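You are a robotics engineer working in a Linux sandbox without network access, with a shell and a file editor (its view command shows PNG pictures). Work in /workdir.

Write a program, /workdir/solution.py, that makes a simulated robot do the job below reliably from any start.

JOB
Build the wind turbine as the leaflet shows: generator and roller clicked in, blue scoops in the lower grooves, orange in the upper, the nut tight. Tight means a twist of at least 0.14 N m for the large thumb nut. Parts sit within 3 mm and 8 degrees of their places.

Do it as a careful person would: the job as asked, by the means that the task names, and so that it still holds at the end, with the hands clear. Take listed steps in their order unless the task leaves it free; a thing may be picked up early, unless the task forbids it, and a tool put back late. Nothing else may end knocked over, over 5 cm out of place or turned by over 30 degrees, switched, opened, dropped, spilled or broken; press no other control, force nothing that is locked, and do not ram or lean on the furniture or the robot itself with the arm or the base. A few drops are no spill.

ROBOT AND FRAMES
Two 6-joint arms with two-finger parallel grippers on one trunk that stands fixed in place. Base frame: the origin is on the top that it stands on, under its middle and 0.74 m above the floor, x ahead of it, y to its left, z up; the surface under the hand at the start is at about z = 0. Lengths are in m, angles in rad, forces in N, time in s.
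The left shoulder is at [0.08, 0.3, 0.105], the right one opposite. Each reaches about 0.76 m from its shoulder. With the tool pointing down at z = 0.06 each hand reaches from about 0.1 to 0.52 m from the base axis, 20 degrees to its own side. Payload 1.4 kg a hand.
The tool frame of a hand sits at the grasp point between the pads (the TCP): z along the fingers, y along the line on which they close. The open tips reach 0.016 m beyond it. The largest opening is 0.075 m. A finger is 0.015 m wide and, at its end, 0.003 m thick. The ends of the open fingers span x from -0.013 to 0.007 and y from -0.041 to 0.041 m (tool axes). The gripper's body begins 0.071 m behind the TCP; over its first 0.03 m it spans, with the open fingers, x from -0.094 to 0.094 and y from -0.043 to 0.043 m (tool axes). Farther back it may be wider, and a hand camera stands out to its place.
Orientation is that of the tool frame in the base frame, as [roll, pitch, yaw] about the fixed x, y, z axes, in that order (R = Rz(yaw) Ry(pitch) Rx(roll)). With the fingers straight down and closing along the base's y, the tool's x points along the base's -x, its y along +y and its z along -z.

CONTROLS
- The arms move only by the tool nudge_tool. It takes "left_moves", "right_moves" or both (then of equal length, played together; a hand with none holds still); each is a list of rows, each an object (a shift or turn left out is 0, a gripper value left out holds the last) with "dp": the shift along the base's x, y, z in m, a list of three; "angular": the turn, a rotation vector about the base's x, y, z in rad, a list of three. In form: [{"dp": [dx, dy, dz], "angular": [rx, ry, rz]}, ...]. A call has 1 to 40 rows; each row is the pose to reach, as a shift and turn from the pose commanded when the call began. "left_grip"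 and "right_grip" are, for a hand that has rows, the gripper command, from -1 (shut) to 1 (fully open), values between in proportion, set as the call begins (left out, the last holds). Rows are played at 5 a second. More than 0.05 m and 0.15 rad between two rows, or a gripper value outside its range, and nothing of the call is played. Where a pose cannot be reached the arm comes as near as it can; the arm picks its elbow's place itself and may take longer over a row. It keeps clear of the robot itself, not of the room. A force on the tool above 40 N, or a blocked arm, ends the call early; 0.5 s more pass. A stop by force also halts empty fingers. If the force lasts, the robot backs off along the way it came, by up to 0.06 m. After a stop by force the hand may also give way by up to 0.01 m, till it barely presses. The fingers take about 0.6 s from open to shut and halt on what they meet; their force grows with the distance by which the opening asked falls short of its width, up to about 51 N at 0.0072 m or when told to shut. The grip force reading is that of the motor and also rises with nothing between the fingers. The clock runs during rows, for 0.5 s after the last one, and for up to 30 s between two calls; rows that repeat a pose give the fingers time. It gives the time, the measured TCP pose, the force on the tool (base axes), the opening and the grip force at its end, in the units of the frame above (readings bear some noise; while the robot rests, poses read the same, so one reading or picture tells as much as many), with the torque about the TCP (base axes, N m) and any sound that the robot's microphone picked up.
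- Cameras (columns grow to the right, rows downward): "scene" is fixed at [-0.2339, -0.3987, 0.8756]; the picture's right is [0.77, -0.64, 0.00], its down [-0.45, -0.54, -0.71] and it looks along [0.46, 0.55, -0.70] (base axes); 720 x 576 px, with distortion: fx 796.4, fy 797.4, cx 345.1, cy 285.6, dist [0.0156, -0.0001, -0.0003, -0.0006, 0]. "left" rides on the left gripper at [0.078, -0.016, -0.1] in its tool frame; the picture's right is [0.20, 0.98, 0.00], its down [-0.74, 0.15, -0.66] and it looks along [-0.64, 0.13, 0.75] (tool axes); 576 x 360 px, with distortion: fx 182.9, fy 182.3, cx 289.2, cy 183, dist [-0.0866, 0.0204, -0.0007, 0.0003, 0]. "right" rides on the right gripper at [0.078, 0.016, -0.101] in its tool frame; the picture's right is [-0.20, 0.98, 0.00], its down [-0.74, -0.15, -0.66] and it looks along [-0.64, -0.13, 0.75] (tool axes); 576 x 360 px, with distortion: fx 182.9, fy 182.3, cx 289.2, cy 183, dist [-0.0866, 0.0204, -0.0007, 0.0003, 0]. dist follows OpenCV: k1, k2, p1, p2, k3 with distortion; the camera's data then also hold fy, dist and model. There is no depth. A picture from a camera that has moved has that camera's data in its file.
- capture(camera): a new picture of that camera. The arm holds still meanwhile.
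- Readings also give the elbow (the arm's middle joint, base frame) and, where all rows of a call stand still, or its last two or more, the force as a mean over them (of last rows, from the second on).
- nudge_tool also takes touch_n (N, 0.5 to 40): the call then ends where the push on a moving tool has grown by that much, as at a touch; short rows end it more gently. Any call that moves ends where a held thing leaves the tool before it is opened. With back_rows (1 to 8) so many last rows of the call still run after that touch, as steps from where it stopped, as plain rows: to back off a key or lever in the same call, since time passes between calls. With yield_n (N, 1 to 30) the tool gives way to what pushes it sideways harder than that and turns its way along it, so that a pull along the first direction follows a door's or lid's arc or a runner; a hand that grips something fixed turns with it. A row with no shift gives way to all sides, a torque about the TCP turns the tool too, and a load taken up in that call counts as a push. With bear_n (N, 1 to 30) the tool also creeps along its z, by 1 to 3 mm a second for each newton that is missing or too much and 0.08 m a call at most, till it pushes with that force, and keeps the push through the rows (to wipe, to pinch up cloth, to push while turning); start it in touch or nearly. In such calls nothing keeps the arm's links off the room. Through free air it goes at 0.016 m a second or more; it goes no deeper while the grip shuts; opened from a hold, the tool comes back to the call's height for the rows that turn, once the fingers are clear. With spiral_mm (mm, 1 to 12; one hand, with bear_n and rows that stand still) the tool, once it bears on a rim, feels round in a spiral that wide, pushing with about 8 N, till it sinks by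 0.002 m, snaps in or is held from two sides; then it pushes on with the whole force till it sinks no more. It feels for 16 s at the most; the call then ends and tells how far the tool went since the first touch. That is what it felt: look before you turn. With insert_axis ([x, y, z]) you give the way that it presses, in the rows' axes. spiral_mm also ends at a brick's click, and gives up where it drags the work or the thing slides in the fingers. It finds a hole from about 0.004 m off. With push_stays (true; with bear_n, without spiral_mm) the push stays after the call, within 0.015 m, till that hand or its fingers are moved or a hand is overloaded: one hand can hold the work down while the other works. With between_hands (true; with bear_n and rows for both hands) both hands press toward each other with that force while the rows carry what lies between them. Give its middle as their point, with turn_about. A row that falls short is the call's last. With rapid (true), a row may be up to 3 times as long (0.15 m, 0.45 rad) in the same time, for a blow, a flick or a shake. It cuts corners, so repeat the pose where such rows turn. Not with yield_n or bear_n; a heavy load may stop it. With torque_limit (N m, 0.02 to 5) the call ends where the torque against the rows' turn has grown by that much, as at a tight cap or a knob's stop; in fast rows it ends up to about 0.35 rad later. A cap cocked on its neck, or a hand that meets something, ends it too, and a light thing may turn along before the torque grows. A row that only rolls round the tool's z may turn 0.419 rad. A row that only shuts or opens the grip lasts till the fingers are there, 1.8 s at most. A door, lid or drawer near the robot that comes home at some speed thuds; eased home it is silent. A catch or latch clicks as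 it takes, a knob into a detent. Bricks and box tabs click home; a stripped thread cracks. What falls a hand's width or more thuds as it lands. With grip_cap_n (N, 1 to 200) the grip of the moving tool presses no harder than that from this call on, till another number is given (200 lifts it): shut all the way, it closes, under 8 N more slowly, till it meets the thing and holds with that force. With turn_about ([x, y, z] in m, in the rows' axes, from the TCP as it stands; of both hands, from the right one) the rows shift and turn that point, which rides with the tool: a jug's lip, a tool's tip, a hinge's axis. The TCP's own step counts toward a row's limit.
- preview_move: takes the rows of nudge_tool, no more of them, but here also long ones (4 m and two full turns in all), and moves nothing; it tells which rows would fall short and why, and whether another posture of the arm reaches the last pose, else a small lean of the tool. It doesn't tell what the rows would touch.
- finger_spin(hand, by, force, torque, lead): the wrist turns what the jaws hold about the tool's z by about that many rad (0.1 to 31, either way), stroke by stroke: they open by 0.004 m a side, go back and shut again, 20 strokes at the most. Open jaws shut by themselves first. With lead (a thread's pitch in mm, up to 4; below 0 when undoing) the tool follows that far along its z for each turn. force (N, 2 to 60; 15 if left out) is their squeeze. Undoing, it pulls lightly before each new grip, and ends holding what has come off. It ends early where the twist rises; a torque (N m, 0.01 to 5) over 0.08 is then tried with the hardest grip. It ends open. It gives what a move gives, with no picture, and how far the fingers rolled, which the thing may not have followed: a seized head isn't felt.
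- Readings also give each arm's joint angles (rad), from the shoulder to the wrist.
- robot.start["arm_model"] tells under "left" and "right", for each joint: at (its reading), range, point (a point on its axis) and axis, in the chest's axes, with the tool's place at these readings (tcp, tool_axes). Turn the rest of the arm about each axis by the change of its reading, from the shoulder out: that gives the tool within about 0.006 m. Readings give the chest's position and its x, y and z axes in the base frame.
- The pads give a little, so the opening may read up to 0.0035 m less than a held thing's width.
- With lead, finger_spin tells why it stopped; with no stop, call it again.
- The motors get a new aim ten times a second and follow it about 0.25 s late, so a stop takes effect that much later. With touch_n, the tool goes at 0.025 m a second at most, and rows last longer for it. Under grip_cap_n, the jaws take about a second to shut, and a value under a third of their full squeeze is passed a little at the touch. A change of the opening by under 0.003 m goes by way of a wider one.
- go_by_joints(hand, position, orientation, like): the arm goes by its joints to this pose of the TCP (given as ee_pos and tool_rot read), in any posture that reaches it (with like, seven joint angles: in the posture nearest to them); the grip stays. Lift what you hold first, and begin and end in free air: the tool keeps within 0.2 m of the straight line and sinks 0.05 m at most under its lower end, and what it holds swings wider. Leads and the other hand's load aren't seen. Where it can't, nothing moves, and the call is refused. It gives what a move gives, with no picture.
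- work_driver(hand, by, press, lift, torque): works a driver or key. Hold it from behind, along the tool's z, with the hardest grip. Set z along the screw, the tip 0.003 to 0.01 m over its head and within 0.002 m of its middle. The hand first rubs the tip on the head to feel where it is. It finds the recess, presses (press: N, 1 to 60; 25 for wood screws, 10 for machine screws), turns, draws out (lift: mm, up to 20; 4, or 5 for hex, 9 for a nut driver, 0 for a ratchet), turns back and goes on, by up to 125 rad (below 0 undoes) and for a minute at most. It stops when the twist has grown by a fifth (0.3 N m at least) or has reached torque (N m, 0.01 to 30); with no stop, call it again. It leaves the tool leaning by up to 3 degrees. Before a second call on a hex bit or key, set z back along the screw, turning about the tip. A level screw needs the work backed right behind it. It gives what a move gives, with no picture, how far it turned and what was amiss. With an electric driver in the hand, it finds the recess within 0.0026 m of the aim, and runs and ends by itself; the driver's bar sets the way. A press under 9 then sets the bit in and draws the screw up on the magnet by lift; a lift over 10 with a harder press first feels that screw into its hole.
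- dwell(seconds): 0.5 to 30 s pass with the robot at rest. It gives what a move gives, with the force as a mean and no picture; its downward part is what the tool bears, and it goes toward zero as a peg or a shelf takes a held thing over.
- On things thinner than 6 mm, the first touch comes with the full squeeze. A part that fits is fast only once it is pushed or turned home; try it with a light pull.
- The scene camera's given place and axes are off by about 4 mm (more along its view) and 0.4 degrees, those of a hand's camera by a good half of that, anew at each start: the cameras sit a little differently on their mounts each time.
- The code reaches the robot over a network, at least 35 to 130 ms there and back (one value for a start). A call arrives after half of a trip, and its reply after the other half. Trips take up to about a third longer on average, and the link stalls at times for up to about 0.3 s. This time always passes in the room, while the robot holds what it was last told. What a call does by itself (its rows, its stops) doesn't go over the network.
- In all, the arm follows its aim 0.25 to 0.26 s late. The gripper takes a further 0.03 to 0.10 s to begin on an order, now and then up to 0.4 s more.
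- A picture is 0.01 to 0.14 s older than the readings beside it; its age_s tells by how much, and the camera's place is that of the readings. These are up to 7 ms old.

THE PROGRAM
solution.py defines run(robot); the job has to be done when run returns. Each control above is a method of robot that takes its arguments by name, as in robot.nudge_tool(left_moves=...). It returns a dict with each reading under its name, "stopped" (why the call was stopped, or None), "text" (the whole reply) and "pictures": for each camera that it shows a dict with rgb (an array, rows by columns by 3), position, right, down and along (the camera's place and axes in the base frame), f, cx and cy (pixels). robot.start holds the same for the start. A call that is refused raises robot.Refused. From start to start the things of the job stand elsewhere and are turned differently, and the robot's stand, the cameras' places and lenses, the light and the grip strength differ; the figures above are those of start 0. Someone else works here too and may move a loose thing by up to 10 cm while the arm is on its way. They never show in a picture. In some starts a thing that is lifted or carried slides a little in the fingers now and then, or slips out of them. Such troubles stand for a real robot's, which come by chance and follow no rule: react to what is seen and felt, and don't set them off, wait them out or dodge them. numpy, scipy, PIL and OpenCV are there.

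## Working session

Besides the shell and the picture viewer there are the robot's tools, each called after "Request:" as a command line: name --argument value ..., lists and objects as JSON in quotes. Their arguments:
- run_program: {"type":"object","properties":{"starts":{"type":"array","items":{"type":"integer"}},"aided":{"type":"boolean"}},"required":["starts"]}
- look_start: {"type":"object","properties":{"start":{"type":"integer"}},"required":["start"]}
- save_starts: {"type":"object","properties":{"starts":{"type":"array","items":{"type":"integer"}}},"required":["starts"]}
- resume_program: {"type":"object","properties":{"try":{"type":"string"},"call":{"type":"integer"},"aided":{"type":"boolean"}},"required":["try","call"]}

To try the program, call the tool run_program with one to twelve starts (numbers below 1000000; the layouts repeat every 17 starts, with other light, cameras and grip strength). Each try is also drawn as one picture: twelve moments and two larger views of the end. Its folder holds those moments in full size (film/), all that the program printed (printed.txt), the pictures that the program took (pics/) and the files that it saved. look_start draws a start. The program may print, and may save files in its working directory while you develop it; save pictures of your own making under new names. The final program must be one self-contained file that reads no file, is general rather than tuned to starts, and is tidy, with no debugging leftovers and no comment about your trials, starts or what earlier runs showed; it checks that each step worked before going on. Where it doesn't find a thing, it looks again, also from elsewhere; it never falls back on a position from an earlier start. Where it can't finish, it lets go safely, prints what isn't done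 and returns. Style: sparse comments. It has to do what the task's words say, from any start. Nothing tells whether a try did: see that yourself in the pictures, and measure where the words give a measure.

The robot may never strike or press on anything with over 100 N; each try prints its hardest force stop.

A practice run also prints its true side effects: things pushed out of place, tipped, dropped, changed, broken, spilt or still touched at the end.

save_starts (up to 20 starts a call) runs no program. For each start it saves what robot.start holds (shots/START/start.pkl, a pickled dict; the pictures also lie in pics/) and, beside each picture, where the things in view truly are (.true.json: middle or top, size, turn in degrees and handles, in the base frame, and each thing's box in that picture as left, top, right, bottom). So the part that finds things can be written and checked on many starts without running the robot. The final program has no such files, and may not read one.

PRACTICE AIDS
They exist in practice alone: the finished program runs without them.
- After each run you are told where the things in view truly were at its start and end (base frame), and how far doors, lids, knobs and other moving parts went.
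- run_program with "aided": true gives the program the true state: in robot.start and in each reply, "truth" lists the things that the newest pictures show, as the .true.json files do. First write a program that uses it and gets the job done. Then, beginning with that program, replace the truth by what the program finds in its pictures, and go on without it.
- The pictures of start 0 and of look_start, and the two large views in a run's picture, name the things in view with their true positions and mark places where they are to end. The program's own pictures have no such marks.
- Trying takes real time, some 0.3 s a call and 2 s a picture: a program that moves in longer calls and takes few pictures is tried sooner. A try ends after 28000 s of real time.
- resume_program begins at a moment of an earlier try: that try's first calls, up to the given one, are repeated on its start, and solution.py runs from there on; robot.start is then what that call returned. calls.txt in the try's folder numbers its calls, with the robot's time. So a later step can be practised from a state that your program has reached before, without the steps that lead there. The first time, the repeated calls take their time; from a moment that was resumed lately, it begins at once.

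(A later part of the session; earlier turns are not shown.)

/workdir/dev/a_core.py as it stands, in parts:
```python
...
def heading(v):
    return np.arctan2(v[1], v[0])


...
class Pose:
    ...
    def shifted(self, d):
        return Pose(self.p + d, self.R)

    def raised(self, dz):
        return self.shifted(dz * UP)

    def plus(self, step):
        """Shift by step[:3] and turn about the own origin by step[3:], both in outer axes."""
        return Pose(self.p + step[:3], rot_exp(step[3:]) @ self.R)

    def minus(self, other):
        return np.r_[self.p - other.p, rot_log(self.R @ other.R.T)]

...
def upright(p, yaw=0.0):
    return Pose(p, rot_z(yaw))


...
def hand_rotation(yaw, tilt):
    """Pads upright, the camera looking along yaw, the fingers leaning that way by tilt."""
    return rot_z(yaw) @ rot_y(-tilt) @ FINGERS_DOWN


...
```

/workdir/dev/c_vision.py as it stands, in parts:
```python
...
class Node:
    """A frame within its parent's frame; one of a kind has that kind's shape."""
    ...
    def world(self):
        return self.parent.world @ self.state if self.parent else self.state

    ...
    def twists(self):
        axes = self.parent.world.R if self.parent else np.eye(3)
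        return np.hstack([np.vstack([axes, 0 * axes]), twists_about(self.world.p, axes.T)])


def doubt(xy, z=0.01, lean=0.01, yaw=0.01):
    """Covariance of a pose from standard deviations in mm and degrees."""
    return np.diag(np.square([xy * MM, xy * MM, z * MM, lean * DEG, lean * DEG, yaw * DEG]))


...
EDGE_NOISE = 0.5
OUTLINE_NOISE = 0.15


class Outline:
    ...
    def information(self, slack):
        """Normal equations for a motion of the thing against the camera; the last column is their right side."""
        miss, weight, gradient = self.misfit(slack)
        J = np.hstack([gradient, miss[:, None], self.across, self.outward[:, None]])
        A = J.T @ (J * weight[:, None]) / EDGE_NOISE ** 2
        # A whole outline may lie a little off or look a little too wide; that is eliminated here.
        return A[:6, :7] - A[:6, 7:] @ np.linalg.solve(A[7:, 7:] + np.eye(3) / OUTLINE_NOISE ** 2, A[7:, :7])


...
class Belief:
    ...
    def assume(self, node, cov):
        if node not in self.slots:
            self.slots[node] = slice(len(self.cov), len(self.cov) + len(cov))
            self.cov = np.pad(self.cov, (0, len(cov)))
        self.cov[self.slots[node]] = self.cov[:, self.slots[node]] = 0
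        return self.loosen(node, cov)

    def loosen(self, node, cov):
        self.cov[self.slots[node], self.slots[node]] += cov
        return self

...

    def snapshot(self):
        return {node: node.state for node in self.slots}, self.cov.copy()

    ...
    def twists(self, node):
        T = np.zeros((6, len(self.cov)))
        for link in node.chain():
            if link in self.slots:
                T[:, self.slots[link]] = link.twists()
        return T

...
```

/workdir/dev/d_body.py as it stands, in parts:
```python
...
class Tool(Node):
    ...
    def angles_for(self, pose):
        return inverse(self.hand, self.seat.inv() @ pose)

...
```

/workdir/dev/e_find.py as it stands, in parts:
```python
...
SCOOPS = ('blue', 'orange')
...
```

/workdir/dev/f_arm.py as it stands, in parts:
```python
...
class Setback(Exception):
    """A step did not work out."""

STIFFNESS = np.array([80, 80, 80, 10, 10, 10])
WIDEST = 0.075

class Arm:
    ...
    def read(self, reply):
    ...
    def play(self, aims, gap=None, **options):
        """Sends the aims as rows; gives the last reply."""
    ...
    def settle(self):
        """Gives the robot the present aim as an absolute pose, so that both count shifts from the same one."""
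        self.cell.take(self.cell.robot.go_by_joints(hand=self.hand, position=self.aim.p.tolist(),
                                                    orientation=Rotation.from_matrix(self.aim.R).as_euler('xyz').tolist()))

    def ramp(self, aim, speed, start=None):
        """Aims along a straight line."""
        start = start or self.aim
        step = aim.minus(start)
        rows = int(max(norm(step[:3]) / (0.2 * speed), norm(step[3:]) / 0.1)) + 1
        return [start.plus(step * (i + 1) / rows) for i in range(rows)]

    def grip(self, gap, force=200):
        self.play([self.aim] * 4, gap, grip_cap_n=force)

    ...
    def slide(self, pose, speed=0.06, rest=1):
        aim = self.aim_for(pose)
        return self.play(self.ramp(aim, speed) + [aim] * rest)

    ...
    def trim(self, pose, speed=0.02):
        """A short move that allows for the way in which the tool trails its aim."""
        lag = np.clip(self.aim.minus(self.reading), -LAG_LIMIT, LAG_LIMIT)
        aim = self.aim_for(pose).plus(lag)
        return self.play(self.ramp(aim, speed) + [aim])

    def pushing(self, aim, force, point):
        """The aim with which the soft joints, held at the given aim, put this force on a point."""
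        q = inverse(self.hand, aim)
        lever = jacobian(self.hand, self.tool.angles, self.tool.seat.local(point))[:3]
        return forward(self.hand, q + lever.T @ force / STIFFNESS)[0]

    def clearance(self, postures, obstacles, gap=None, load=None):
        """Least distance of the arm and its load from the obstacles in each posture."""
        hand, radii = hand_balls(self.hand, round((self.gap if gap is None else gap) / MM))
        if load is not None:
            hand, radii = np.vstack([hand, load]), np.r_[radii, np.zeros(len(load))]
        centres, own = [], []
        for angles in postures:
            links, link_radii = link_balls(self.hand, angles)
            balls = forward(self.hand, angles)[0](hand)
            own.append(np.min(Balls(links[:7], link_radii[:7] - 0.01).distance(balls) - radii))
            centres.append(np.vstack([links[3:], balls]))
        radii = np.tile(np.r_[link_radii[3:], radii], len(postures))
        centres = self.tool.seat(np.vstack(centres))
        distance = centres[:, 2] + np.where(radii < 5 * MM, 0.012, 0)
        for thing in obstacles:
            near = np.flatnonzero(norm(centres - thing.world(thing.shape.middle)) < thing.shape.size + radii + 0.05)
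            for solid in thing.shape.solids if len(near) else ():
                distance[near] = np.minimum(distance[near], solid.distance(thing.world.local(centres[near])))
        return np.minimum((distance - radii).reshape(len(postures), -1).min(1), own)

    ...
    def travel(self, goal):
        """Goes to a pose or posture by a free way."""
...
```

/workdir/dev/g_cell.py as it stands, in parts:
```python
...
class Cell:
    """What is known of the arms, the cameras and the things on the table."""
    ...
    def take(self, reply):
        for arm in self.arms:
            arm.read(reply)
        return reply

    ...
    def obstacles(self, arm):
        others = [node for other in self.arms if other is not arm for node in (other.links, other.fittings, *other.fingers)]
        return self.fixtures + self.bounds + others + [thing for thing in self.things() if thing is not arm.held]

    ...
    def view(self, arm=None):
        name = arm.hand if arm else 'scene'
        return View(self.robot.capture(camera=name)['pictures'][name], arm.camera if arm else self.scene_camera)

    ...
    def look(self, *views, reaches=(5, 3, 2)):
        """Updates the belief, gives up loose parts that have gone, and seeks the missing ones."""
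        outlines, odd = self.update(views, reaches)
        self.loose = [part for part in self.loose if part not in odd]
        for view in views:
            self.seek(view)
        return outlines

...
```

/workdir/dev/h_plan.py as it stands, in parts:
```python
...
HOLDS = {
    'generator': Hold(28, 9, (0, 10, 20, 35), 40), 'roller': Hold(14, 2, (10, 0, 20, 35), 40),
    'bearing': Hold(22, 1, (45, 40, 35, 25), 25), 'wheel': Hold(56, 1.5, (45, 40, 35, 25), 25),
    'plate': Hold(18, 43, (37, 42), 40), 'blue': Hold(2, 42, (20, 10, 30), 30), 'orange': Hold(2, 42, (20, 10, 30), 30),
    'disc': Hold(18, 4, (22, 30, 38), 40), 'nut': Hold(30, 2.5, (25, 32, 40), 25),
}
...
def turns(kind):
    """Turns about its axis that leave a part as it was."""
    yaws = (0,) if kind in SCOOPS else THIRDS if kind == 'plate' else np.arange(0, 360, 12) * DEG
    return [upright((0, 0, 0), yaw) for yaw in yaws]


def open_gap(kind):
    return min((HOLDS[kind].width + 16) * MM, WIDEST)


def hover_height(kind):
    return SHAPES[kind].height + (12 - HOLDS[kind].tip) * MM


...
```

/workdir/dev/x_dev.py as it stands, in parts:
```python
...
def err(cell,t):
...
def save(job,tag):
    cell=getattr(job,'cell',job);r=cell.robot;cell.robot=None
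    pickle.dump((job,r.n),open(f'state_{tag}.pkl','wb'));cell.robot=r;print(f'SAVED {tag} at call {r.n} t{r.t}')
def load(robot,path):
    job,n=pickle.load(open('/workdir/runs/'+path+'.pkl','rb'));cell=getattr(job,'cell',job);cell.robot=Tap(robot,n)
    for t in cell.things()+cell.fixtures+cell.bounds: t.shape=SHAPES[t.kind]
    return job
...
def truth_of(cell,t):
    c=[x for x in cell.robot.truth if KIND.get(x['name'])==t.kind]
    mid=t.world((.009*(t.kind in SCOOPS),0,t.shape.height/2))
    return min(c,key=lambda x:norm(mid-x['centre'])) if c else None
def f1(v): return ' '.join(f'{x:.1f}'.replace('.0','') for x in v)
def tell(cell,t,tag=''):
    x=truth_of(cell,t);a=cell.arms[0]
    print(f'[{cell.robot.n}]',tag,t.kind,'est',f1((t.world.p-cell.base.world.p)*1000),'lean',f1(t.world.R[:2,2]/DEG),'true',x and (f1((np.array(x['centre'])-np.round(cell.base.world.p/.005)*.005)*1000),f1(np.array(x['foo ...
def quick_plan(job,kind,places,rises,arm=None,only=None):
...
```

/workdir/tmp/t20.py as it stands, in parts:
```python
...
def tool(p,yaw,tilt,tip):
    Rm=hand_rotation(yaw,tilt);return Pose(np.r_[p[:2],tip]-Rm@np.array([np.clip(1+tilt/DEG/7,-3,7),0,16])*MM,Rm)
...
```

Request:
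resume_program --try "015_start2" --call 42 --aided true

```text
start 2: the program ran to its end; ended at 119 s after 47 calls; force stops 0; side effects: turbine generator is still touched; picture: runs/017_start2/film.png
truly, at the start (base frame, m): ball bearing middle [0.453, 0.048, 0.004], turned -138.0 degrees; drive wheel middle [0.301, 0.447, 0.007], turned 47.0 degrees; rotor plate middle [0.43, 0.562, 0.028], turned 43.0 degrees; blue scoop middle [0.215, 0.33, 0.026], turned -89.0 degrees; blue scoop middle [0.299, 0.136, 0.026], turned -77.0 degrees; blue scoop middle [0.243, 0.107, 0.026], turned 19.0 degrees; rotor plate middle [0.447, 0.313, 0.028], turned 71.0 degrees; orange scoop middle [0.186, 0.186, 0.026], turned -130.0 degrees; orange scoop middle [0.356, 0.008, 0.026], turned 7.0 degrees; orange scoop middle [0.225, -0.073, 0.026], turned -73.0 degrees; rotor disc middle [0.148, 0.512, 0.007], turned -154.0 degrees; generator middle [0.386, 0.423, 0.018], turned 70.0 degrees; drive roller middle [0.235, 0.19, 0.006], turned -129.0 degrees; large thumb nut middle [0.392, 0.088, 0.008], turned -149.0 degrees; axle keeper middle [0.395, -0.22, 0.005], turned -90.0 degrees; buggy chassis middle [0.455, -0.41, 0.028], turned -90.0 degrees
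truly, at the end (base frame, m): ball bearing middle [0.453, 0.048, 0.004], turned -138.0 degrees; drive wheel middle [0.301, 0.447, 0.007], turned 47.0 degrees; rotor plate middle [0.43, 0.562, 0.028], turned 43.0 degrees; blue scoop middle [0.215, 0.33, 0.026], turned -89.0 degrees; blue scoop middle [0.299, 0.136, 0.026], turned -77.0 degrees; blue scoop middle [0.243, 0.107, 0.026], turned 19.0 degrees; rotor plate middle [0.447, 0.313, 0.028], turned 71.0 degrees; orange scoop middle [0.186, 0.186, 0.026], turned -130.0 degrees; orange scoop middle [0.356, 0.008, 0.026], turned 7.0 degrees; orange scoop middle [0.225, -0.073, 0.026], turned -73.0 degrees; rotor disc middle [0.148, 0.512, 0.007], turned -154.0 degrees; generator middle [0.344, 0.239, 0.053], turned 24.0 degrees; drive roller middle [0.235, 0.19, 0.006], turned -129.0 degrees; large thumb nut middle [0.392, 0.088, 0.008], turned -149.0 degrees; turbine leaflet middle [0.639, 0.215, 0.133], turned -88.0 degrees; bumper middle [0.395, -0.105, 0.007], turned -90.0 degrees
 2.3 0.7 | part 1.5 -1 -1.5 inhand -0.2 0.2 -0.1 0.016
  [68 t98.7] heard: snap
(0, 5, -6) F 3.6 -6.3 10.7 | tau [-1.63 -3.1  -3.7  -0.74 -0.24  0.1 ] | dq 4.7 6.4 8.4 -8 1.8 -13.3 | bend -5 -0.5 -1.7 1 -2.5 2.5 | part 1.6 -0.9 -1.5 inhand -0.2 0.2 -0.2 0.016
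  [70 t100.7] heard: pop
(0, 10, -6) F 3.1 -5.7 11.6 | tau [-1.38 -3.46 -3.83 -0.71 -0.53  0.2 ] | dq 3.3 5.9 11 -4.9 25.3 -22.8 | bend -5.5 -2.7 -0.5 0.9 -4.7 2.7 | part 1.8 -1.2 -1.2 inhand -0.3 0.2 -0 0.016
  [72 t103.4] heard: snap
(0, -5, -6) F -2.4 6 7.2 | tau [ 1.63 -1.62 -0.15  1.26  0.39 -0.09] | dq -6.3 6.4 5.7 -13.1 -11 12.8 | bend 0.8 -2.9 0.4 1.7 4.5 2.4 | part 1.4 -0.8 -1.4 inhand -0.2 0.1 -0.3 0.016
  [74 t105.3] heard: pop
(0, -10, -6) F -3.6 5.4 6.3 | tau [ 1.22 -1.33  0.35  1.45  0.73 -0.2 ] | dq -4 4.6 6.8 -18.8 -35.5 21.7 | bend 0.5 -1.7 -0.7 3.6 7.7 1.2 | part 1.5 -0.7 -1.1 inhand -0.2 0.2 -0.2 0.016
  [76 t107.6] heard: snap
(0, 0, -3) F 5.3 -3.4 4.5 | tau [-0.69 -1.48 -2.72 -1.15 -0.06 -0.05] | dq 1.7 -1.9 7 -6.8 -11.7 -0.2 | bend -3.7 1.4 -1.5 1.7 0.9 -0.4 | part 1.4 -0.9 -1.5 inhand -0.3 -0.1 -0.1 0.016
(0, 0, 0) F 1.2 -0.9 -1.6 | tau [-0.24  0.34 -0.12 -0.4   0.01 -0.07] | dq 2.6 -5.4 0.5 3.1 -11.8 -1.1 | bend -3.3 1.3 0.4 -0.4 0.6 -0.8 | part 1.3 -0.7 -1.5 inhand -0.1 0.1 -0.1 0.016
  [80 t111.5] heard: pop
(0, 0, 3) F 0.9 -0.2 -8.4 | tau [ 0.01  2.18  1.4  -0.53 -0.04 -0.01] | dq 2.6 -2.3 -4.2 7 -8.9 0.8 | bend -3.1 1.1 -0.1 0.3 0.5 0.8 | part 1.3 -1.3 1.2 inhand -0.3 0.1 0.1 0.019
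(0, 0, 6) F 0.5 -0.9 -3.7 | tau [-0.29  0.87  0.46 -0.38 -0.11 -0.04] | dq 1.3 -4.6 -1.9 4.3 -6.6 0.2 | bend -2.9 0.5 1.3 -0.9 -0.5 -0.2 | part 0.7 -1.5 4.3 inhand -0 0 -0.3 0.022
(0, 0, 10) F 0.8 -0.4 -3.6 | tau [-0.09  0.88  0.43 -0.39 -0.01 -0.03] | dq 1.1 -6.2 -2.1 5.2 -6.9 0.4 | bend -2.8 0.8 1.2 -0.8 -0.7 -0.1 | part 0.9 -1.4 7.8 inhand -0.1 0.1 -0.4 0.025
(0, 0, 14) F 1.6 0 -3.1 | tau [ 0.07  0.71  0.11 -0.54  0.05 -0.08] | dq 1.9 -6.4 -1.1 6.3 -6.4 -0.4 | bend -2.4 0 1.7 -1.4 -0.4 -0.6 | part 1.4 -1.8 11.7 inhand -0.1 -0.1 -0.1 0.029
(0, 0, 20) F 0.8 -0.3 -3.8 | tau [-0.07  0.97  0.52 -0.36 -0.02 -0.05] | dq 1 -1.5 -6 6.3 -6.3 0.5 | bend -2.2 2.8 -1.4 1.9 -1.1 -0.8 | part 0.3 -1.4 18 inhand -0.2 -0 -0.1 0.036
0 kp [236.7   -0.01] bend/dq [-0.57 -0.  ] -0.76
1 kp [318.45   0.52] bend/dq [-0.28 -0.  ] -0.86
2 kp [350.36   0.12] bend/dq [-0.24 -0.  ] -0.65
3 kp [41.1   0.23] bend/dq [-0.1  0. ] -0.79
4 kp [19.39  0.05] bend/dq [-0.19  0.  ] -0.74
5 kp [8.09 0.04] bend/dq [-0.02  0.  ] -0.19
```

```bash
cd /workdir; head -19 runs/017_start2/printed.txt | cut -c1-220
```

```text
(0, 0, -2) F 0.8 0.6 4.2 | tau [ 0.22 -1.1  -1.    0.04  0.19 -0.05] | dq -0.6 2.5 3 -5 -2 -8.9 | bend -1 -1.2 0.1 0.7 1.6 -0 | part 0.4 -0.9 -0.1 inhand 0 -0.1 0 0.016
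  [46 t76.3] heard: snap
(0, 0, -4) F 0.8 -0.2 6.8 | tau [ 0.02 -1.82 -1.59  0.11  0.07  0.01] | dq -1.7 4.8 3.4 -4.3 -3 -7.9 | bend -1.8 -0.9 -2.1 2.5 2.2 0.2 | part 1.3 -0.8 -1.2 inhand 0.1 0.1 0.2 0.016
(0, 0, -6) F 4.8 -1.1 14.2 | tau [ 0.   -4.08 -4.42 -0.63  0.13 -0.06] | dq 0.7 7.4 6.8 -10 -4 -8.2 | bend -0.4 -3 -1.5 1.6 2.5 -0.2 | part 1.3 -1.2 -1.1 inhand 0 -0.2 0.2 0.016
(0, 0, -8) F 1 0.6 15.7 | tau [ 0.25 -4.26 -3.46  0.35  0.11 -0.03] | dq 1.3 10.3 11.2 -17.2 -3.9 -6.8 | bend -0 -2.9 -1.9 1.9 2.7 0.2 | part 1.3 -1 -1 inhand 0.1 -0 0.1 0.016
(0, 0, -11) F 1.8 -0.5 23.2 | tau [-0.   -6.37 -5.35  0.35  0.16  0.01] | dq -0.5 13.9 15.4 -24.8 -4.9 -7 | bend -1 -5.5 -2.3 2.5 2.2 -0.4 | part 1.6 -1.2 -1.4 inhand -0.2 -0.1 0.3 0.016
(0, 0, -15) F 3.4 -0.9 27.9 | tau [-0.03 -7.59 -6.69  0.23  0.11 -0.02] | dq -1.7 19.6 15.5 -36 -4.4 -5.8 | bend -1.8 -6.5 -8.7 3.2 2.7 0.8 | part 1.7 -0.9 -1.5 inhand -0.3 0.3 -0.1 0.016
(0, 0, -6) F -3.6 1 10 | tau [ 0.09 -2.58 -0.97  1.1   0.1   0.06] | dq -0 8.2 4.4 -6.2 -4.3 -5.5 | bend -1.2 -1.6 -1.8 3.6 2.7 0.8 | part 1.7 -0.9 -1.6 inhand -0.2 0.2 -0 0.016
(5, 0, -6) F -5.7 1.1 6.3 | tau [-0.02 -1.41  0.5   1.53  0.07  0.08] | dq 0.6 9.1 1.2 -20.8 -3.1 -7 | bend -2.7 -2.7 0.1 2.9 2.6 2.7 | part 1.5 -0.8 -1.5 inhand -0.4 0.3 -0.2 0.016
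(10, 0, -6) F -6.6 -0.7 7.5 | tau [-0.67 -1.76  0.36  1.64 -0.06  0.1 ] | dq 1.7 6.6 0.5 -37.4 -3.7 -12.1 | bend -4.7 -2.6 -0.1 5.2 2.1 1.5 | part 1.1 -0.8 -1.3 inhand -0.4 0.1 -0.3 0.016
  [62 t92.6] heard: pop
(-5, 0, -6) F 6.3 -0.1 11.4 | tau [ 0.41 -3.35 -4.25 -1.02  0.19 -0.11] | dq -0.7 10 4.9 8.2 -4.4 -2.1 | bend 1 -0.4 -3.4 1.7 2.2 -0.9 | part 1.7 -1.1 -1.2 inhand -0.3 0.1 -0.3 0.016
(-10, 0, -6) F 5.8 0.1 13.9 | tau [ 0.44 -4.01 -4.68 -0.9   0.26 -0.1 ] | dq -3 8.6 9.1 18.9 -7.6 2 | bend 0 -2.3 -2 -2 3.5 0.6 | part 1.7 -1 -0.8 inhand -0.3 0.2 -0.4 0.016
(0, 0, -6) F -3.5 0.3 7.4 | tau [-0.09 -1.76 -0.4   1.09 -0.05  0.09] | dq -1.1 8.5 4.7 -7.2 -6.4 -2.4 | bend -3.1 -1.4 -1.1 2.6 2.3 0.7 | part 1.5 -1 -1.5 inhand -0.2 0.2 -0.1 0.016
  [68 t98.7] heard: snap
(0, 5, -6) F 3.6 -6.3 10.7 | tau [-1.63 -3.1  -3.7  -0.74 -0.24  0.1 ] | dq 4.7 6.4 8.4 -8 1.8 -13.3 | bend -5 -0.5 -1.7 1 -2.5 2.5 | part 1.6 -0.9 -1.5 inhand -0.2 0.2 -0.2 0.016
  [70 t100.7] heard: pop
(0, 10, -6) F 3.1 -5.7 11.6 | tau [-1.38 -3.46 -3.83 -0.71 -0.53  0.2 ] | dq 3.3 5.9 11 -4.9 25.3 -22.8 | bend -5.5 -2.7 -0.5 0.9 -4.7 2.7 | part 1.8 -1.2 -1.2 inhand -0.3 0.2 -0 0.016
  [72 t103.4] heard: snap
```

```bash
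cd /workdir; cat > solution.py <<'E'
import sys
sys.path.insert(0,'/workdir/dev')
from x_dev import *
def run(robot):
    job=load(robot,'016_start2/state_rol');cell=job.cell;L=cell.arms[0]
    lag=lambda:f1(L.aim.minus(L.reading)[:3]*1e3)
    L.travel(Pose((.30,.12,.12),hand_rotation(-.5,.3)));print(lag());L.settle();print('settled',lag())
    for d in ((0,0,-10),(0,0,10),(0,3,-10),(3,0,0),(0,0,-5)):
        aim=L.aim.shifted(np.array(d)*MM);L.play(L.ramp(aim,.015)+[aim]);o=[lag()]
        for k in range(3): L.play([aim]*6);o.append(lag())
        L.play([aim]*6,0,grip_cap_n=40);o.append('close '+lag())
        L.play([aim]*6,.04);o.append('open '+lag())
        print(d,' | '.join(o))
    for d in ((0,.3,0),(0,-.3,0),(.3,0,0),(-.3,0,0),(0,0,-.3)):
        o=[];p=L.reading.p
        for k in range(10): L.play([L.aim.shifted(np.array(d)*MM)]*2);o.append(f1((L.reading.p-p)*1e3))
        print(d,' | '.join(o))
E
```

```text
(no output)
```

Request:
resume_program --try "016_start2" --call 135 --aided true

```text
start 2: the program ran to its end; ended at 252 s after 82 calls; force stops 7, the hardest at 49 N; side effects: none; picture: runs/018_start2/film.png
truly, at the start (base frame, m): ball bearing middle [0.453, 0.048, 0.004], turned -138.0 degrees; drive wheel middle [0.301, 0.447, 0.007], turned 47.0 degrees; rotor plate middle [0.43, 0.562, 0.028], turned 43.0 degrees; blue scoop middle [0.215, 0.33, 0.026], turned -89.0 degrees; blue scoop middle [0.299, 0.136, 0.026], turned -77.0 degrees; blue scoop middle [0.243, 0.107, 0.026], turned 19.0 degrees; rotor plate middle [0.447, 0.313, 0.028], turned 71.0 degrees; orange scoop middle [0.186, 0.186, 0.026], turned -130.0 degrees; orange scoop middle [0.356, 0.008, 0.026], turned 7.0 degrees; orange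 scoop middle [0.225, -0.073, 0.026], turned -73.0 degrees; rotor disc middle [0.148, 0.512, 0.007], turned -154.0 degrees; generator middle [0.386, 0.423, 0.018], turned 70.0 degrees; drive roller middle [0.235, 0.19, 0.006], turned -129.0 degrees; large thumb nut middle [0.392, 0.088, 0.008], turned -149.0 degrees; axle keeper middle [0.395, -0.22, 0.005], turned -90.0 degrees; buggy chassis middle [0.455, -0.41, 0.028], turned -90.0 degrees
truly, at the end (base frame, m): ball bearing middle [0.453, 0.048, 0.004], turned -138.0 degrees; drive wheel middle [0.301, 0.447, 0.007], turned 47.0 degrees; rotor plate middle [0.43, 0.562, 0.028], turned 43.0 degrees; blue scoop middle [0.215, 0.33, 0.026], turned -89.0 degrees; blue scoop middle [0.299, 0.136, 0.026], turned -77.0 degrees; blue scoop middle [0.243, 0.107, 0.026], turned 19.0 degrees; rotor plate middle [0.447, 0.313, 0.028], turned 71.0 degrees; orange scoop middle [0.186, 0.186, 0.026], turned -130.0 degrees; orange scoop middle [0.356, 0.008, 0.026], turned 7.0 degrees; orange scoop middle [0.225, -0.073, 0.026], turned -73.0 degrees; rotor disc middle [0.148, 0.512, 0.007], turned -154.0 degrees; generator middle [0.345, 0.24, 0.034], turned 25.0 degrees; drive roller middle [0.345, 0.24, 0.048], turned -162.0 degrees; large thumb nut middle [0.392, 0.088, 0.008], turned -149.0 degrees; bumper middle [0.395, -0.105, 0.007], turned -90.0 degrees; wheel axle middle [0.285, -0.13, 0.022], turned -90.0 degrees
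8 -2.3 8.2
settled -0.4 1.9 0
(0, 0, -10) 1.6 0.1 -0.6 | 1.6 0.1 -0.5 | 1.7 0.1 -0.4 | 1.7 0.1 -0.3 | close 1.1 0.1 -0.2 | open 1.3 0.1 -0.3
(0, 0, 10) -0.9 0.7 -0.3 | -1 0.7 -0.4 | -1.1 0.7 -0.5 | -1.1 0.8 -0.6 | close -0.4 0.1 0 | open -0.5 0.3 -0.2
(0, 3, -10) 0.9 -0.6 0.1 | 0.8 -0.6 0.2 | 0.9 -0.6 0.2 | 0.9 -0.7 0.2 | close 1 -0.5 0.5 | open 0.9 -0.4 0.4
(3, 0, 0) 1.2 -1.1 -0.2 | 1 -1.1 -0.3 | 0.9 -1.1 -0.3 | 0.8 -1 -0.4 | close 0.6 -1 0.2 | open 0.7 -0.9 0.4
(0, 0, -5) 1 0.2 -0.9 | 1.2 -0.1 0 | 1.2 -0.1 0 | 1.3 -0.1 0.1 | close 0.4 -0.3 0.1 | open 0.5 -0.3 0
(0, 0.3, 0) 0.3 0.1 -0.2 | 0.2 0.1 -0.1 | 0.2 0.1 -0.1 | 0.8 0.6 -0.2 | 0.8 0.7 -0.2 | 0.3 0.5 -0.4 | 0.6 1.3 -0.6 | 0.8 1.8 0.2 | 0.6 1.6 0 | 0.7 2.2 -0.5
(0, -0.3, 0) -0.1 0.1 0 | -1.8 0.5 -0.7 | -1.7 0.2 -0.7 | -1.6 0.1 -0.6 | -2.1 -0.4 -0.6 | -2.1 -0.6 -0.7 | -2.1 -0.7 -0.6 | -2.1 -0.9 -0.6 | -1.3 -1.6 -0.1 | -1.3 -1.6 -0.1
(0.3, 0, 0) 0.5 0 0.3 | 0.6 -0.5 0 | 0.9 -0.6 0 | 1.7 -0.5 0.9 | 1.8 -0.5 1 | 1.8 -0.6 1 | 2.9 -0.6 0.9 | 2.6 -1.1 0.7 | 3.3 -1 0.5 | 3.9 -0.3 0.4
(-0.3, 0, 0) -0.6 -0.3 0.1 | -1.7 -0.1 -0.9 | -1.9 -0.8 -0.6 | -1.7 -0.6 -0.5 | -1.7 -0.6 -0.5 | -2 -0.8 -0.1 | -2 -0.8 -0.1 | -2.3 0.2 -1 | -3 -0.4 -0.6 | -2.8 -0.2 -0.6
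(0, 0, -0.3) 0 0 0 | 0 -0.1 0.1 | -0.5 0.3 -0.8 | -0.7 -0.1 -1.2 | -0.8 -0.1 -1.2 | -0.2 0.2 -1.2 | -0.4 0.5 -1.4 | -0.4 0.5 -1.5 | -0.5 0.5 -1.5 | -1 0.4 -2.1
```

```bash
cd /workdir; python3 - <<'E'
s=open('dev/c_vision.py').read()
s=s.replace('''    def snapshot(self):''','''    def attach(self, node, parent, keep):
        """Makes the node ride with a new parent. The matrix keep maps its errors to those that remain."""
        motion = self.twists(node) - self.twists(parent)
        node.state, node.parent = parent.world.inv() @ node.world, parent
        change = np.eye(len(self.cov))
        change[self.slots[node]] = keep @ np.linalg.solve(node.twists(), motion)
        self.cov = change @ self.cov @ change.T
        return self

    def snapshot(self):''')
s=s.replace('''        return A[:6, :7] - A[:6, 7:] @ np.linalg.solve(A[7:, 7:] + np.eye(3) / OUTLINE_NOISE ** 2, A[7:, :7])''',
'''        rides_along = self.view.node.parent and self.thing.parent is self.view.node.parent
        bias = np.square((0.3, 0.3, 0.6) if rides_along else (0.15, 0.15, 0.15))
        return A[:6, :7] - A[:6, 7:] @ np.linalg.solve(A[7:, 7:] + np.diag(1 / bias), A[7:, :7])''').replace("OUTLINE_NOISE = 0.15\n","")
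open('dev/c_vision.py','w').write(s)
s=open('dev/f_arm.py').read()
a=s.index("    def pushing(");b=s.index("    def clearance(")
s=s[:a]+s[b:]
s=s.replace("STIFFNESS = np.array([80, 80, 80, 10, 10, 10])\n","")
open('dev/f_arm.py','w').write(s)
E
cat > dev/i_job.py <<'E'
from h_plan import *


# ---------------------------------------------------------- handling parts

def pivoting(lever):
    """Maps the shift and turn of a pivot to those of a frame to which the lever leads from it."""
    A = np.eye(6)
    A[:3, 3:] = np.cross(np.eye(3), lever).T
    return A


class Job:
    def __init__(self, robot):
        self.cell = Cell(robot)

    def observe(self, arm, reaches=(5, 3, 2)):
        return self.cell.look(self.cell.view(), self.cell.view(arm), reaches=reaches)

    def take_over(self, arm, part, grasp):
        """The pads centre the part and line it up with themselves; along them it stays where it stood."""
        A = pivoting(grasp.inv().p - (0, 0, 0.012))
        keep = A @ np.diag([1, 0, 1, 0, 1, 0]) @ np.linalg.inv(A)
        self.cell.belief.attach(part, arm.tool, keep)
        part.state = grasp.inv().plus(keep @ part.state.minus(grasp.inv()))
        sway = 8 if part.kind in SCOOPS else 0.7
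        noise = np.r_[np.array([0.6, 0.2 + sway / 5, 0.4]) * MM, np.array([sway, 1.5, sway]) * DEG]
        self.cell.belief.loosen(part, A @ np.diag(noise ** 2) @ A.T)
        self.cell.loose.remove(part)
        arm.held = part

    def pick(self, arm, part, grasp):
        cell, hold = self.cell, HOLDS[part.kind]
        arm.grip(open_gap(part.kind))
        arm.travel((part.world @ grasp).raised(hover_height(part.kind)))
        self.observe(arm, (10, 5, 3, 2))
        if part not in cell.loose:
            raise Setback(f'the {part.kind} has been moved')
        arm.slide((part.world @ grasp).raised(4 * MM), 0.02)
        self.observe(arm)
        arm.trim(part.world @ grasp, 0.01)
        off = (arm.tool.world.inv() @ part.world).minus(grasp.inv())
        arm.play([arm.aim] * 7, 0, grip_cap_n=hold.squeeze)
        print('pick off', off[:3] / MM, 'closed', (arm.tool.world.inv() @ part.world).minus(grasp.inv())[:3] / MM, 'gap', arm.gap / MM)
        self.take_over(arm, part, grasp)
        arm.slide(arm.tool.world.raised(0.03), 0.04)
        self.observe(arm, (10, 5, 3, 2))
E
cat > solution.py <<'E'
import sys
sys.path.insert(0,'/workdir/dev')
from x_dev import *
def run(robot):
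    job=load(robot,'016_start2/state_rol');cell=job.cell;L=cell.arms[0]
    L.travel(Pose((.30,.12,.12),hand_rotation(-.5,.3)));L.settle()
    for kind,z,yaw in (('bearing',36,0),('wheel',44,0),('plate',57,0)):
        seats=[Node(upright((0,0,z*MM),yaw)@t,cell.base) for t in turns(kind)];depth=195-z
        part,G,k=quick_plan(job,kind,[s.world for s in seats],(0 if kind=='plate' else (depth-75)*MM,(depth+12)*MM));seat=seats[k]
        goal=lambda h:seat.world.raised(h*MM)@part.state.inv()
        job.pick(L,part,G);tell(cell,part,'lifted')
        L.travel(goal(depth+14));job.observe(L);tell(cell,part,'hover')
        L.slide(goal(depth+5),.015);job.observe(L);tell(cell,part,'5')
        job.seat=seat;save(job,kind+'5')
        for h in (1,-4,-10,-20):
            L.trim(goal(depth+h),.01);job.observe(L);tell(cell,part,h)
        hs=np.arange(depth-20,-1,-2);c=L.clearance([L.tool.angles_for(goal(h)) for h in hs],cell.obstacles(L));low=hs[np.minimum.accumulate(c)>3*MM][-1];print('low',low)
        for h in np.linspace(depth-20,low,4)[1:]:
            L.slide(goal(h),.03);job.observe(L);tell(cell,part,round(h))
        save(job,kind+'low')
        L.grip(open_gap(part.kind)-.008);part.state=seat.state;part.parent=seat.parent;L.held=None;cell.fitted.append(part);cell.belief.assume(part,doubt(.3,2,.3,5))
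        L.slide(L.tool.world.raised(.02),.03);job.observe(L);tell(cell,part,'left')
        L.slide(L.tool.world.raised(.225-L.tool.world.p[2]),.06);save(job,kind)
E
```

```text
(no output)
```

Request:
resume_program --try "016_start2" --call 135 --aided true

```text
start 2: the program crashed; ended at 248 s after 103 calls; force stops 0; side effects: none; picture: runs/019_start2/film.png
truly, at the start (base frame, m): ball bearing middle [0.453, 0.048, 0.004], turned -138.0 degrees; drive wheel middle [0.301, 0.447, 0.007], turned 47.0 degrees; rotor plate middle [0.43, 0.562, 0.028], turned 43.0 degrees; blue scoop middle [0.215, 0.33, 0.026], turned -89.0 degrees; blue scoop middle [0.299, 0.136, 0.026], turned -77.0 degrees; blue scoop middle [0.243, 0.107, 0.026], turned 19.0 degrees; rotor plate middle [0.447, 0.313, 0.028], turned 71.0 degrees; orange scoop middle [0.186, 0.186, 0.026], turned -130.0 degrees; orange scoop middle [0.356, 0.008, 0.026], turned 7.0 degrees; orange scoop middle [0.225, -0.073, 0.026], turned -73.0 degrees; rotor disc middle [0.148, 0.512, 0.007], turned -154.0 degrees; generator middle [0.386, 0.423, 0.018], turned 70.0 degrees; drive roller middle [0.235, 0.19, 0.006], turned -129.0 degrees; large thumb nut middle [0.392, 0.088, 0.008], turned -149.0 degrees; axle keeper middle [0.395, -0.22, 0.005], turned -90.0 degrees; buggy chassis middle [0.455, -0.41, 0.028], turned -90.0 degrees
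truly, at the end (base frame, m): drive wheel middle [0.345, 0.275, 0.051], turned 28.0 degrees; rotor plate middle [0.43, 0.431, 0.028], turned 16.0 degrees; blue scoop middle [0.215, 0.33, 0.026], turned -89.0 degrees; blue scoop middle [0.299, 0.136, 0.026], turned -77.0 degrees; blue scoop middle [0.243, 0.107, 0.026], turned 19.0 degrees; rotor plate middle [0.447, 0.313, 0.028], turned 71.0 degrees; orange scoop middle [0.186, 0.186, 0.026], turned -130.0 degrees; orange scoop middle [0.356, 0.008, 0.026], turned 7.0 degrees; orange scoop middle [0.225, -0.073, 0.026], turned -73.0 degrees; rotor disc middle [0.148, 0.512, 0.007], turned -154.0 degrees; generator middle [0.345, 0.24, 0.034], turned 25.0 degrees; drive roller middle [0.345, 0.24, 0.048], turned -162.0 degrees; large thumb nut middle [0.392, 0.088, 0.008], turned -149.0 degrees; turbine leaflet middle [0.639, 0.215, 0.133], turned -88.0 degrees; buggy chassis middle [0.455, -0.41, 0.028], turned -90.0 degrees; roof panel middle [0.485, -0.588, 0.014], turned -90.0 degrees
0.6 2.1
[199] 5 wheel est -3.8 -0.9 198.5 lean 0.8 -0.1 true ('-5 -1 205', '198 212', 27.0, 1) err (2.2 -0.3 -0 tilt 1/0.8) base 0.9 -0.3 lag 3.5 0.2 1.6 F 1.8 -0.2 3
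SAVED wheel5 at call 199 t209.4
[202] 1 wheel est 1.3 0.5 196.2 lean 0 -0.2 true ('-0 1 203', '196 210', 28.0, 0) err (2.2 -0.8 -0.3) base 0.9 -0.3 lag 2.1 0.1 1.3 F 1.5 0.7 3.4
[205] -4 wheel est 0.5 0.4 190.5 lean -0.1 -0.1 true ('-0 1 197', '190 204', 28.0, 0) err (1.4 -0.9 -0.1) base 0.9 -0.3 lag 1.7 0.1 1.9 F 2.4 0.5 4
[208] -10 wheel est 0.1 0.2 186.9 lean -0.4 0.1 true ('-1 0 193', '187 200', 28.0, 0) err (2 -0.1 0.4) base 1 -0.3 lag 1.7 -0.7 0 F 3.1 -1 3.2
[211] -20 wheel est 0.3 -0.2 174.7 lean -0 0.2 true ('-0 0 181', '175 188', 28.0, 0) err (1.3 -0.5 0.2) base 1 -0.3 lag 1.4 0.3 0.2 F 3.1 0.4 3.3
low 43
[214] 102 wheel est 0.5 -0.2 146.2 lean -0 0.2 true ('-0 0 153', '146 160', 28.0, 0) err (1.5 -0.5 -0.3) base 1 -0.3 lag -0.3 -0.1 -0.6 F 3.9 -0.6 2.5
[217] 72 wheel est 0.5 -0.1 117.4 lean -0.3 0.4 true ('-0 0 124', '117 131', 28.0, 0) err (1.5 -0.4 -0.1) base 1 -0.3 lag -0.5 -0.4 -1 F 4.2 -1.2 3.3
[220] 43 wheel est 0.5 -0.2 88 lean -0.2 0.5 true ('-0 0 95', '88 102', 27.0, 0) err (1.5 -0.4 -0.5) base 1.1 -0.3 lag -0.4 0.1 -0.8 F -0.7 -0.5 3.8
SAVED wheellow at call 220 t223.8
[224] left wheel est 0 -0.1 45 lean 0 0 true ('-0 0 51', '45 58', 28.0, 0) err (1.1 -0.5 0.5) base 1.1 -0.3 lag -1.2 -0.2 -0.3 F -2.4 0.7 -3.9
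SAVED wheel at call 225 t230.5
plan plate 2.0 tilt 42
pick off [-0.69  0.39  1.02] closed [-0.42  0.24  0.25] gap 16.400000000000002
[237] lifted plate est 85.3 286.9 26.7 lean -1.1 -0.3 true ('85 287 54', '26 82', 43.0, 0) err (0.8 -0.5 0.8 0.1 tilt 0/1.1) base 1.1 -0.3 lag -1.1 0.6 2.9 F 0.3 0.5 -4.4
  [238 t248.3] heard: thud | stopped in row 12 (left hand): the held thing left the tool; the commanded pose is now the measured one
Traceback (most recent call last):
  File "solution.py", line 12, in run
    L.travel(goal(depth+14));job.observe(L);tell(cell,part,'hover')
    ~~~~~~~~^^^^^^^^^^^^^^^^
  File "/workdir/dev/f_arm.py", line 175, in travel
    raise Setback(f'the arm stopped short ({reply["stopped"]})')
f_arm.Setback: the arm stopped short (stopped in row 12 (left hand): the held thing left the tool; the commanded pose is now the measured one)
```

```bash
cd /workdir; head -27 runs/019_start2/printed.txt | cut -c1-200
```

```text
plan bearing 1.6 tilt 45
pick off [-1.49 -0.57 -0.13] closed [ 0.6  -0.18 -0.52] gap 20.7
[149] lifted bearing est 107.5 -228 27.3 lean 0 0.1 true ('108 -227 31', '27 35', -138.0, 0) err (0.2 -1.3 0.3) base 0.7 -0.3 lag -0.6 -0.3 2.1 F 0.7 -1 -4.5
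[152] hover bearing est 1.9 -0.5 210.4 lean -0.5 0.2 true ('1 0 214', '210 218', -135.0, 1) err (1.5 -0.8 0.4 tilt 1/0.5) base 0.7 -0.3 lag -1.4 1.1 -0.9 F 3.8 -0.2 3.1
[155] 5 bearing est -2.6 0.6 198.6 lean 0.5 -0.1 true ('-3 1 202', '198 207', -135.0, 1) err (1.2 -0.7 0.6 tilt 1/0.5) base 0.7 -0.3 lag 2.3 -1.1 1.3 F 3 -0.7 3.7
SAVED bearing5 at call 155 t166.2
[158] 1 bearing est -0.3 -0.1 197.7 lean -0.1 0.2 true ('-1 0 202', '197 206', -136.0, 1) err (1.4 -0.4 -0.3 tilt 1/0.2) base 0.7 -0.3 lag 2.6 -0.9 -0.3 F -0.9 0.5 1.9
[161] -4 bearing est 0.6 -0.5 190.6 lean -0.8 0 true ('-0 0 194', '190 199', -136.0, 1) err (1.3 -0.8 0.6 tilt 1/0.8) base 0.8 -0.3 lag 2.1 0.2 0.1 F 2.1 1.1 4.2
[164] -10 bearing est 0.3 -0.2 186 lean -0.6 -0.2 true ('-0 0 190', '186 194', -136.0, 1) err (1.1 -0.5 0.1 tilt 1/0.6) base 0.8 -0.3 lag 1.8 0.2 -1 F -2.2 0.2 -0.9
[167] -20 bearing est 0.6 0.1 173.5 lean -0.4 -0.3 true ('-0 0 178', '173 182', -136.0, 1) err (1.4 -0.2 -0.4 tilt 1/0.5) base 0.8 -0.3 lag 1.5 -0.1 0.6 F -1.5 0.8 -3.3
low 53
[170] 110 bearing est 0.5 0.2 146.7 lean -0.3 -0.3 true ('-0 0 151', '146 155', -136.0, 1) err (1.3 -0 -0.2 tilt 1/0.4) base 0.8 -0.3 lag -0.3 -0.5 -0.7 F 3.8 -1.6 3.2
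[173] 82 bearing est 0.5 0.2 120 lean -0.6 0.2 true ('-0 0 124', '120 128', -136.0, 2) err (1.3 -0.1 -0 tilt 2/0.7) base 0.9 -0.3 lag -0.2 -0.5 -2.2 F 3.7 -0.4 4.1
[176] 53 bearing est 0.6 0.1 91.1 lean -0.6 0.2 true ('-0 0 95', '91 100', -136.0, 2) err (1.5 -0.2 0.2 tilt 2/0.6) base 0.9 -0.3 lag -0.5 0.1 -2 F -0.5 1.5 3.3
SAVED bearinglow at call 176 t180.9
[180] left bearing est -0 -0.2 37.1 lean -0.1 -0 true ('-0 0 41', '37 45', -149.0, 0) err (0.9 -0.5 0.1) base 0.9 -0.3 lag -1.5 0.1 -0.2 F 0.2 -0.5 -3.5
SAVED bearing at call 181 t187.4
plan wheel 1.3 tilt 45
  [185 t193.6] look (1330, 1466) 0.8s ODD blue(1.7 1.2 -0 -0.9)
  [185] found blue [208. 329.] (0.1 -7.1 -0 -41)
pick off [-2.32 -0.97  0.06] closed [-0.45 -2.2  -1.01] gap 54.9
[193] lifted wheel est -44 174.2 27.5 lean -0.5 -0.5 true ('-45 174 34', '28 41', 47.0, 0) err (1.8 -0.2 -0 tilt 0/0.7) base 0.9 -0.3 lag 0.2 0.4 2.4 F 0.6 0.8 -2.5
[196] hover wheel est -3.4 -1.2 208.5 lean 0.4 -0.1 true ('-4 -1 215', '208 222', 27.0, 1) err (1.5 -0.6 -0 tilt 1/0.5) base 0.9 -0.3 lag 3.4 1.2 0.9 F -0.2 0.6 2.1
[199] 5 wheel est -3.8 -0.9 198.5 lean 0.8 -0.1 true ('-5 -1 205', '198 212', 27.0, 1) err (2.2 -0.3 -0 tilt 1/0.8) base 0.9 -0.3 lag 3.5 0.2 1.6 F 1.8 -0.2 3
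SAVED wheel5 at call 199 t209.4
[202] 1 wheel est 1.3 0.5 196.2 lean 0 -0.2 true ('-0 1 203', '196 210', 28.0, 0) err (2.2 -0.8 -0.3) base 0.9 -0.3 lag 2.1 0.1 1.3 F 1.5 0.7 3.4
[205] -4 wheel est 0.5 0.4 190.5 lean -0.1 -0.1 true ('-0 1 197', '190 204', 28.0, 0) err (1.4 -0.9 -0.1) base 0.9 -0.3 lag 1.7 0.1 1.9 F 2.4 0.5 4
```

```bash
cd /workdir; cat > solution.py <<'E'
import sys
sys.path.insert(0,'/workdir/dev')
from x_dev import *
def run(robot):
    job=load(robot,'019_start2/state_wheel');cell=job.cell;L=cell.arms[0];cell.robot.n=238;cell.take(robot.start);L.aim=L.reading
    print(robot.start['left_finger_gap'],robot.start['left_grip_force'],L.reading.p)
    L.settle();job.observe(L,(10,5,3,2))
    for kind,z,yaw in (('plate',58,0),):
        seats=[Node(upright((0,0,z*MM),yaw)@t,cell.base) for t in turns(kind)];depth=195-z
        part,G,k=quick_plan(job,kind,[s.world for s in seats],(0 if kind=='plate' else (depth-75)*MM,(depth+12)*MM));seat=seats[k]
        goal=lambda h:seat.world.raised(h*MM)@part.state.inv()
        job.pick(L,part,G);tell(cell,part,'lifted')
        L.travel(goal(depth+14));job.observe(L);tell(cell,part,'hover')
        L.slide(goal(depth+5),.015);job.observe(L);tell(cell,part,'5')
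        for h in (1,-10):
            L.trim(goal(depth+h),.01);job.observe(L);tell(cell,part,h)
        for h in (70,5,0,-3):
            L.slide(goal(h),.03);job.observe(L);tell(cell,part,round(h))
        L.grip(open_gap(part.kind)-.008);part.state=seat.state;part.parent=seat.parent;L.held=None;cell.fitted.append(part);cell.belief.assume(part,doubt(.3,2,.3,5))
        L.slide(L.tool.world.raised(.02),.03);job.observe(L);tell(cell,part,'left')
        L.slide(L.tool.world.raised(.225-L.tool.world.p[2]),.06);save(job,kind)
    plate=part;seats=[Node(upright((0,0,0),a)@GROOVE,plate) for a in THIRDS]
    part,G,k=quick_plan(job,'blue',[s.world for s in seats],(0,.015));seat=seats[k];print('arc',heading(G((4,0,16)*np.array(MM)))/DEG)
    job.pick(L,part,G);tell(cell,part,'lifted');print(part.state.minus(G.inv())/np.repeat([MM,DEG],3))
    job.seat=seat;save(job,'blue')
E
```

```text
(no output)
```

Request:
resume_program --try "019_start2" --call 238 --aided true

```text
start 2: the program ran to its end; ended at 330 s after 56 calls; force stops 0; side effects: turbine scoop01 is still touched; picture: runs/020_start2/film.png
truly, at the start (base frame, m): ball bearing middle [0.453, 0.048, 0.004], turned -138.0 degrees; drive wheel middle [0.301, 0.447, 0.007], turned 47.0 degrees; rotor plate middle [0.43, 0.562, 0.028], turned 43.0 degrees; blue scoop middle [0.215, 0.33, 0.026], turned -89.0 degrees; blue scoop middle [0.299, 0.136, 0.026], turned -77.0 degrees; blue scoop middle [0.243, 0.107, 0.026], turned 19.0 degrees; rotor plate middle [0.447, 0.313, 0.028], turned 71.0 degrees; orange scoop middle [0.186, 0.186, 0.026], turned -130.0 degrees; orange scoop middle [0.356, 0.008, 0.026], turned 7.0 degrees; orange scoop middle [0.225, -0.073, 0.026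], turned -73.0 degrees; rotor disc middle [0.148, 0.512, 0.007], turned -154.0 degrees; generator middle [0.386, 0.423, 0.018], turned 70.0 degrees; drive roller middle [0.235, 0.19, 0.006], turned -129.0 degrees; large thumb nut middle [0.392, 0.088, 0.008], turned -149.0 degrees; axle keeper middle [0.395, -0.22, 0.005], turned -90.0 degrees; buggy chassis middle [0.455, -0.41, 0.028], turned -90.0 degrees
truly, at the end (base frame, m): rotor plate middle [0.184, 0.327, 0.028], turned -11.0 degrees; blue scoop middle [0.084, 0.514, 0.01], turned 38.0 degrees; blue scoop middle [0.299, 0.135, 0.054], turned -68.0 degrees; blue scoop middle [0.243, 0.107, 0.026], turned 19.0 degrees; rotor plate middle [0.345, 0.275, 0.086], turned 34.0 degrees; orange scoop middle [0.186, 0.186, 0.026], turned -130.0 degrees; orange scoop middle [0.356, 0.008, 0.026], turned 7.0 degrees; orange scoop middle [0.225, -0.073, 0.026], turned -73.0 degrees; rotor disc middle [0.148, 0.512, 0.007], turned -154.0 degrees; generator middle [0.345, 0.24, 0.034], turned 25.0 degrees; large thumb nut middle [0.392, 0.088, 0.008], turned -149.0 degrees; bumper middle [0.395, -0.105, 0.007], turned -90.0 degrees; wheel axle middle [0.285, -0.13, 0.022], turned -90.0 degrees; solar battery middle [0.471, -0.118, 0.011], turned 90.0 degrees; axle keeper middle [0.395, -0.16, 0.005], turned -90.0 degrees; cell rest middle [0.495, -0.118, 0.003], turned -90.0 degrees
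0164 32.4 [0.34 0.28 0.27]
  [241 t250.9] look (684, 788) 0.7s ODD plate(-15.7 248.5 0 -27.8)
plan plate 2.4 tilt 42
  [242 t254.1] heard: thud
  [248 t261.7] look (927, 1044) 0.5s ODD generator(1.1 -0.7 -0.1)
pick off [-0.05  0.47 -0.68] closed [-0.01  1.07 -1.81] gap 16.400000000000002
[253] lifted plate est 104.6 36.9 27.8 lean -0.6 -1.1 true ('104 38 56', '28 84', 71.0, 0) err (1.4 -1.9 -0.1 0.1 tilt 0/1.2) base 1.1 -0.3 lag -1.9 -0.1 1.1 F -1.7 0.4 -3.6
  [256 t274.5] look (589, 752) 0.4s ODD blue(-82 195.1 -0 -10.6)
[256] hover plate est -3.2 0.7 206.6 lean 0.8 -0.1 true ('-1 1 235', '207 264', 34.0, 0) err (-0.6 -0.7 -0.4 -4.4 tilt 0/0.8) base 1.1 -0.3 lag 2.2 -0.1 2.5 F 3.7 -0.4 3.9
[259] 5 plate est -3.3 0.7 198.4 lean 0.9 -0.1 true ('-2 1 227', '198 256', 34.0, 1) err (0.2 -0.7 -0.6 -4.4 tilt 1/0.9) base 1.1 -0.3 lag 2.4 -0.8 1.6 F 3.2 -1.1 4.1
[262] 1 plate est -0.9 -0.9 195.4 lean 0.2 -0.1 true ('1 0 224', '196 252', 34.0, 0) err (-0.7 -1.4 -0.6 -4.6) base 1.1 -0.4 lag 3.1 0.3 2.1 F 3.6 0.3 4.1
[265] -10 plate est -0.6 -0.4 185 lean -0.1 -0 true ('-0 0 213', '185 242', 34.0, 0) err (0.5 -0.8 0 -4.2) base 1.2 -0.4 lag 3.9 -0.2 2.2 F 1.1 -1.2 3.4
[268] 70 plate est -1.4 0.2 127.4 lean 0.5 -0.2 true ('-0 0 156', '128 185', 34.0, 0) err (0 -0.3 -0.5 -4.1) base 1.2 -0.4 lag 0.9 0.1 0.5 F 3.6 -1.2 3.9
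[271] 5 plate est -1.3 0.2 62.1 lean 0 -0.2 true ('-0 0 91', '63 119', 34.0, 0) err (-0.1 -0.3 -0.9 -4.1) base 1.2 -0.4 lag 1.4 0.6 0.8 F 2.2 -0.7 2.3
[274] 0 plate est -1.2 0.2 58.3 lean 0.1 -0.2 true ('-0 0 87', '59 115', 34.0, 0) err (0 -0.3 -0.7 -4.1) base 1.2 -0.3 lag 1.2 0.1 -0.2 F 0.5 0.6 2.2
[277] -3 plate est -0.6 0.2 56.9 lean -0.2 -0.2 true ('-0 0 86', '58 114', 34.0, 0) err (0.5 -0.3 -1.1 -4.1) base 1.2 -0.3 lag 0.8 -0 -1.9 F 0.2 -1.5 8
  [281] found plate [185. 326.] (1.4 -0.9 0 -0.2)
[281] left plate est -0 0 57.8 lean -0.3 -0.1 true ('-0 0 86', '58 114', 34.0, 0) err (1.1 -0.4 -0.2 -0.3) base 1.2 -0.3 lag -1.5 -0.6 1 F -0.7 0.1 -2.6
SAVED plate at call 282 t311.2
plan blue 2.9 tilt 10
arc 5.201450183990981
  [286 t319.1] look (1229, 1302) 0.8s ODD generator(1.3 -0.7 -0.1)
  [289 t322.9] look (1224, 1325) 0.6s ODD generator(1.3 -0.7 -0.1)
pick off [-0.03 -0.38 -0.42] closed [ 0.26 -0.63 -0.54] gap 4.0
[294] lifted blue est -56 -143 29.3 lean 3.9 -0.6 true ('-46 -140 54', '27 82', -68.0, 4) err (1.3 -0.2 0.7 0.5 tilt 4/4.0) base 1.2 -0.3 lag 0.1 0 1.8 F 0.1 -0.8 -3.9
[ -1.92  -1.24  -1.52   1.48   1.63 -10.29]
SAVED blue at call 294 t330.3
```

```bash
cd /workdir; cat > solution.py <<'E'
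import sys
sys.path.insert(0,'/workdir/dev')
from x_dev import *
def run(robot):
    job=load(robot,'020_start2/state_blue');cell=job.cell;L=cell.arms[0];part=L.held;seat=job.seat;plate=seat.parent
    goal=lambda h:seat.world.raised(h*MM)@part.state.inv()
    def say(tag): job.observe(L);tell(cell,part,tag);print('     rel',f1(part.world.minus(seat.world)/np.repeat([MM,DEG],3)),'plate',err(cell,plate),truth_of(cell,plate)['yaw'],'gap',L.gap)
    L.travel(goal(18));say('hover')
    L.slide(goal(11),.015);say(11)
    L.trim(goal(7),.01);say(7);save(job,'blue7')
    for h in (4,2,0,-2,-4,-6):
        L.trim(goal(h),.01);say(h)
    L.grip(.012);part.state=seat.state;part.parent=seat.parent;L.held=None;cell.fitted.append(part);cell.belief.assume(part,doubt(.3,2,2,5))
    L.slide(L.tool.world.raised(.02),.03);say('left');save(job,'blue1')
E
```

```text
(no output)
```

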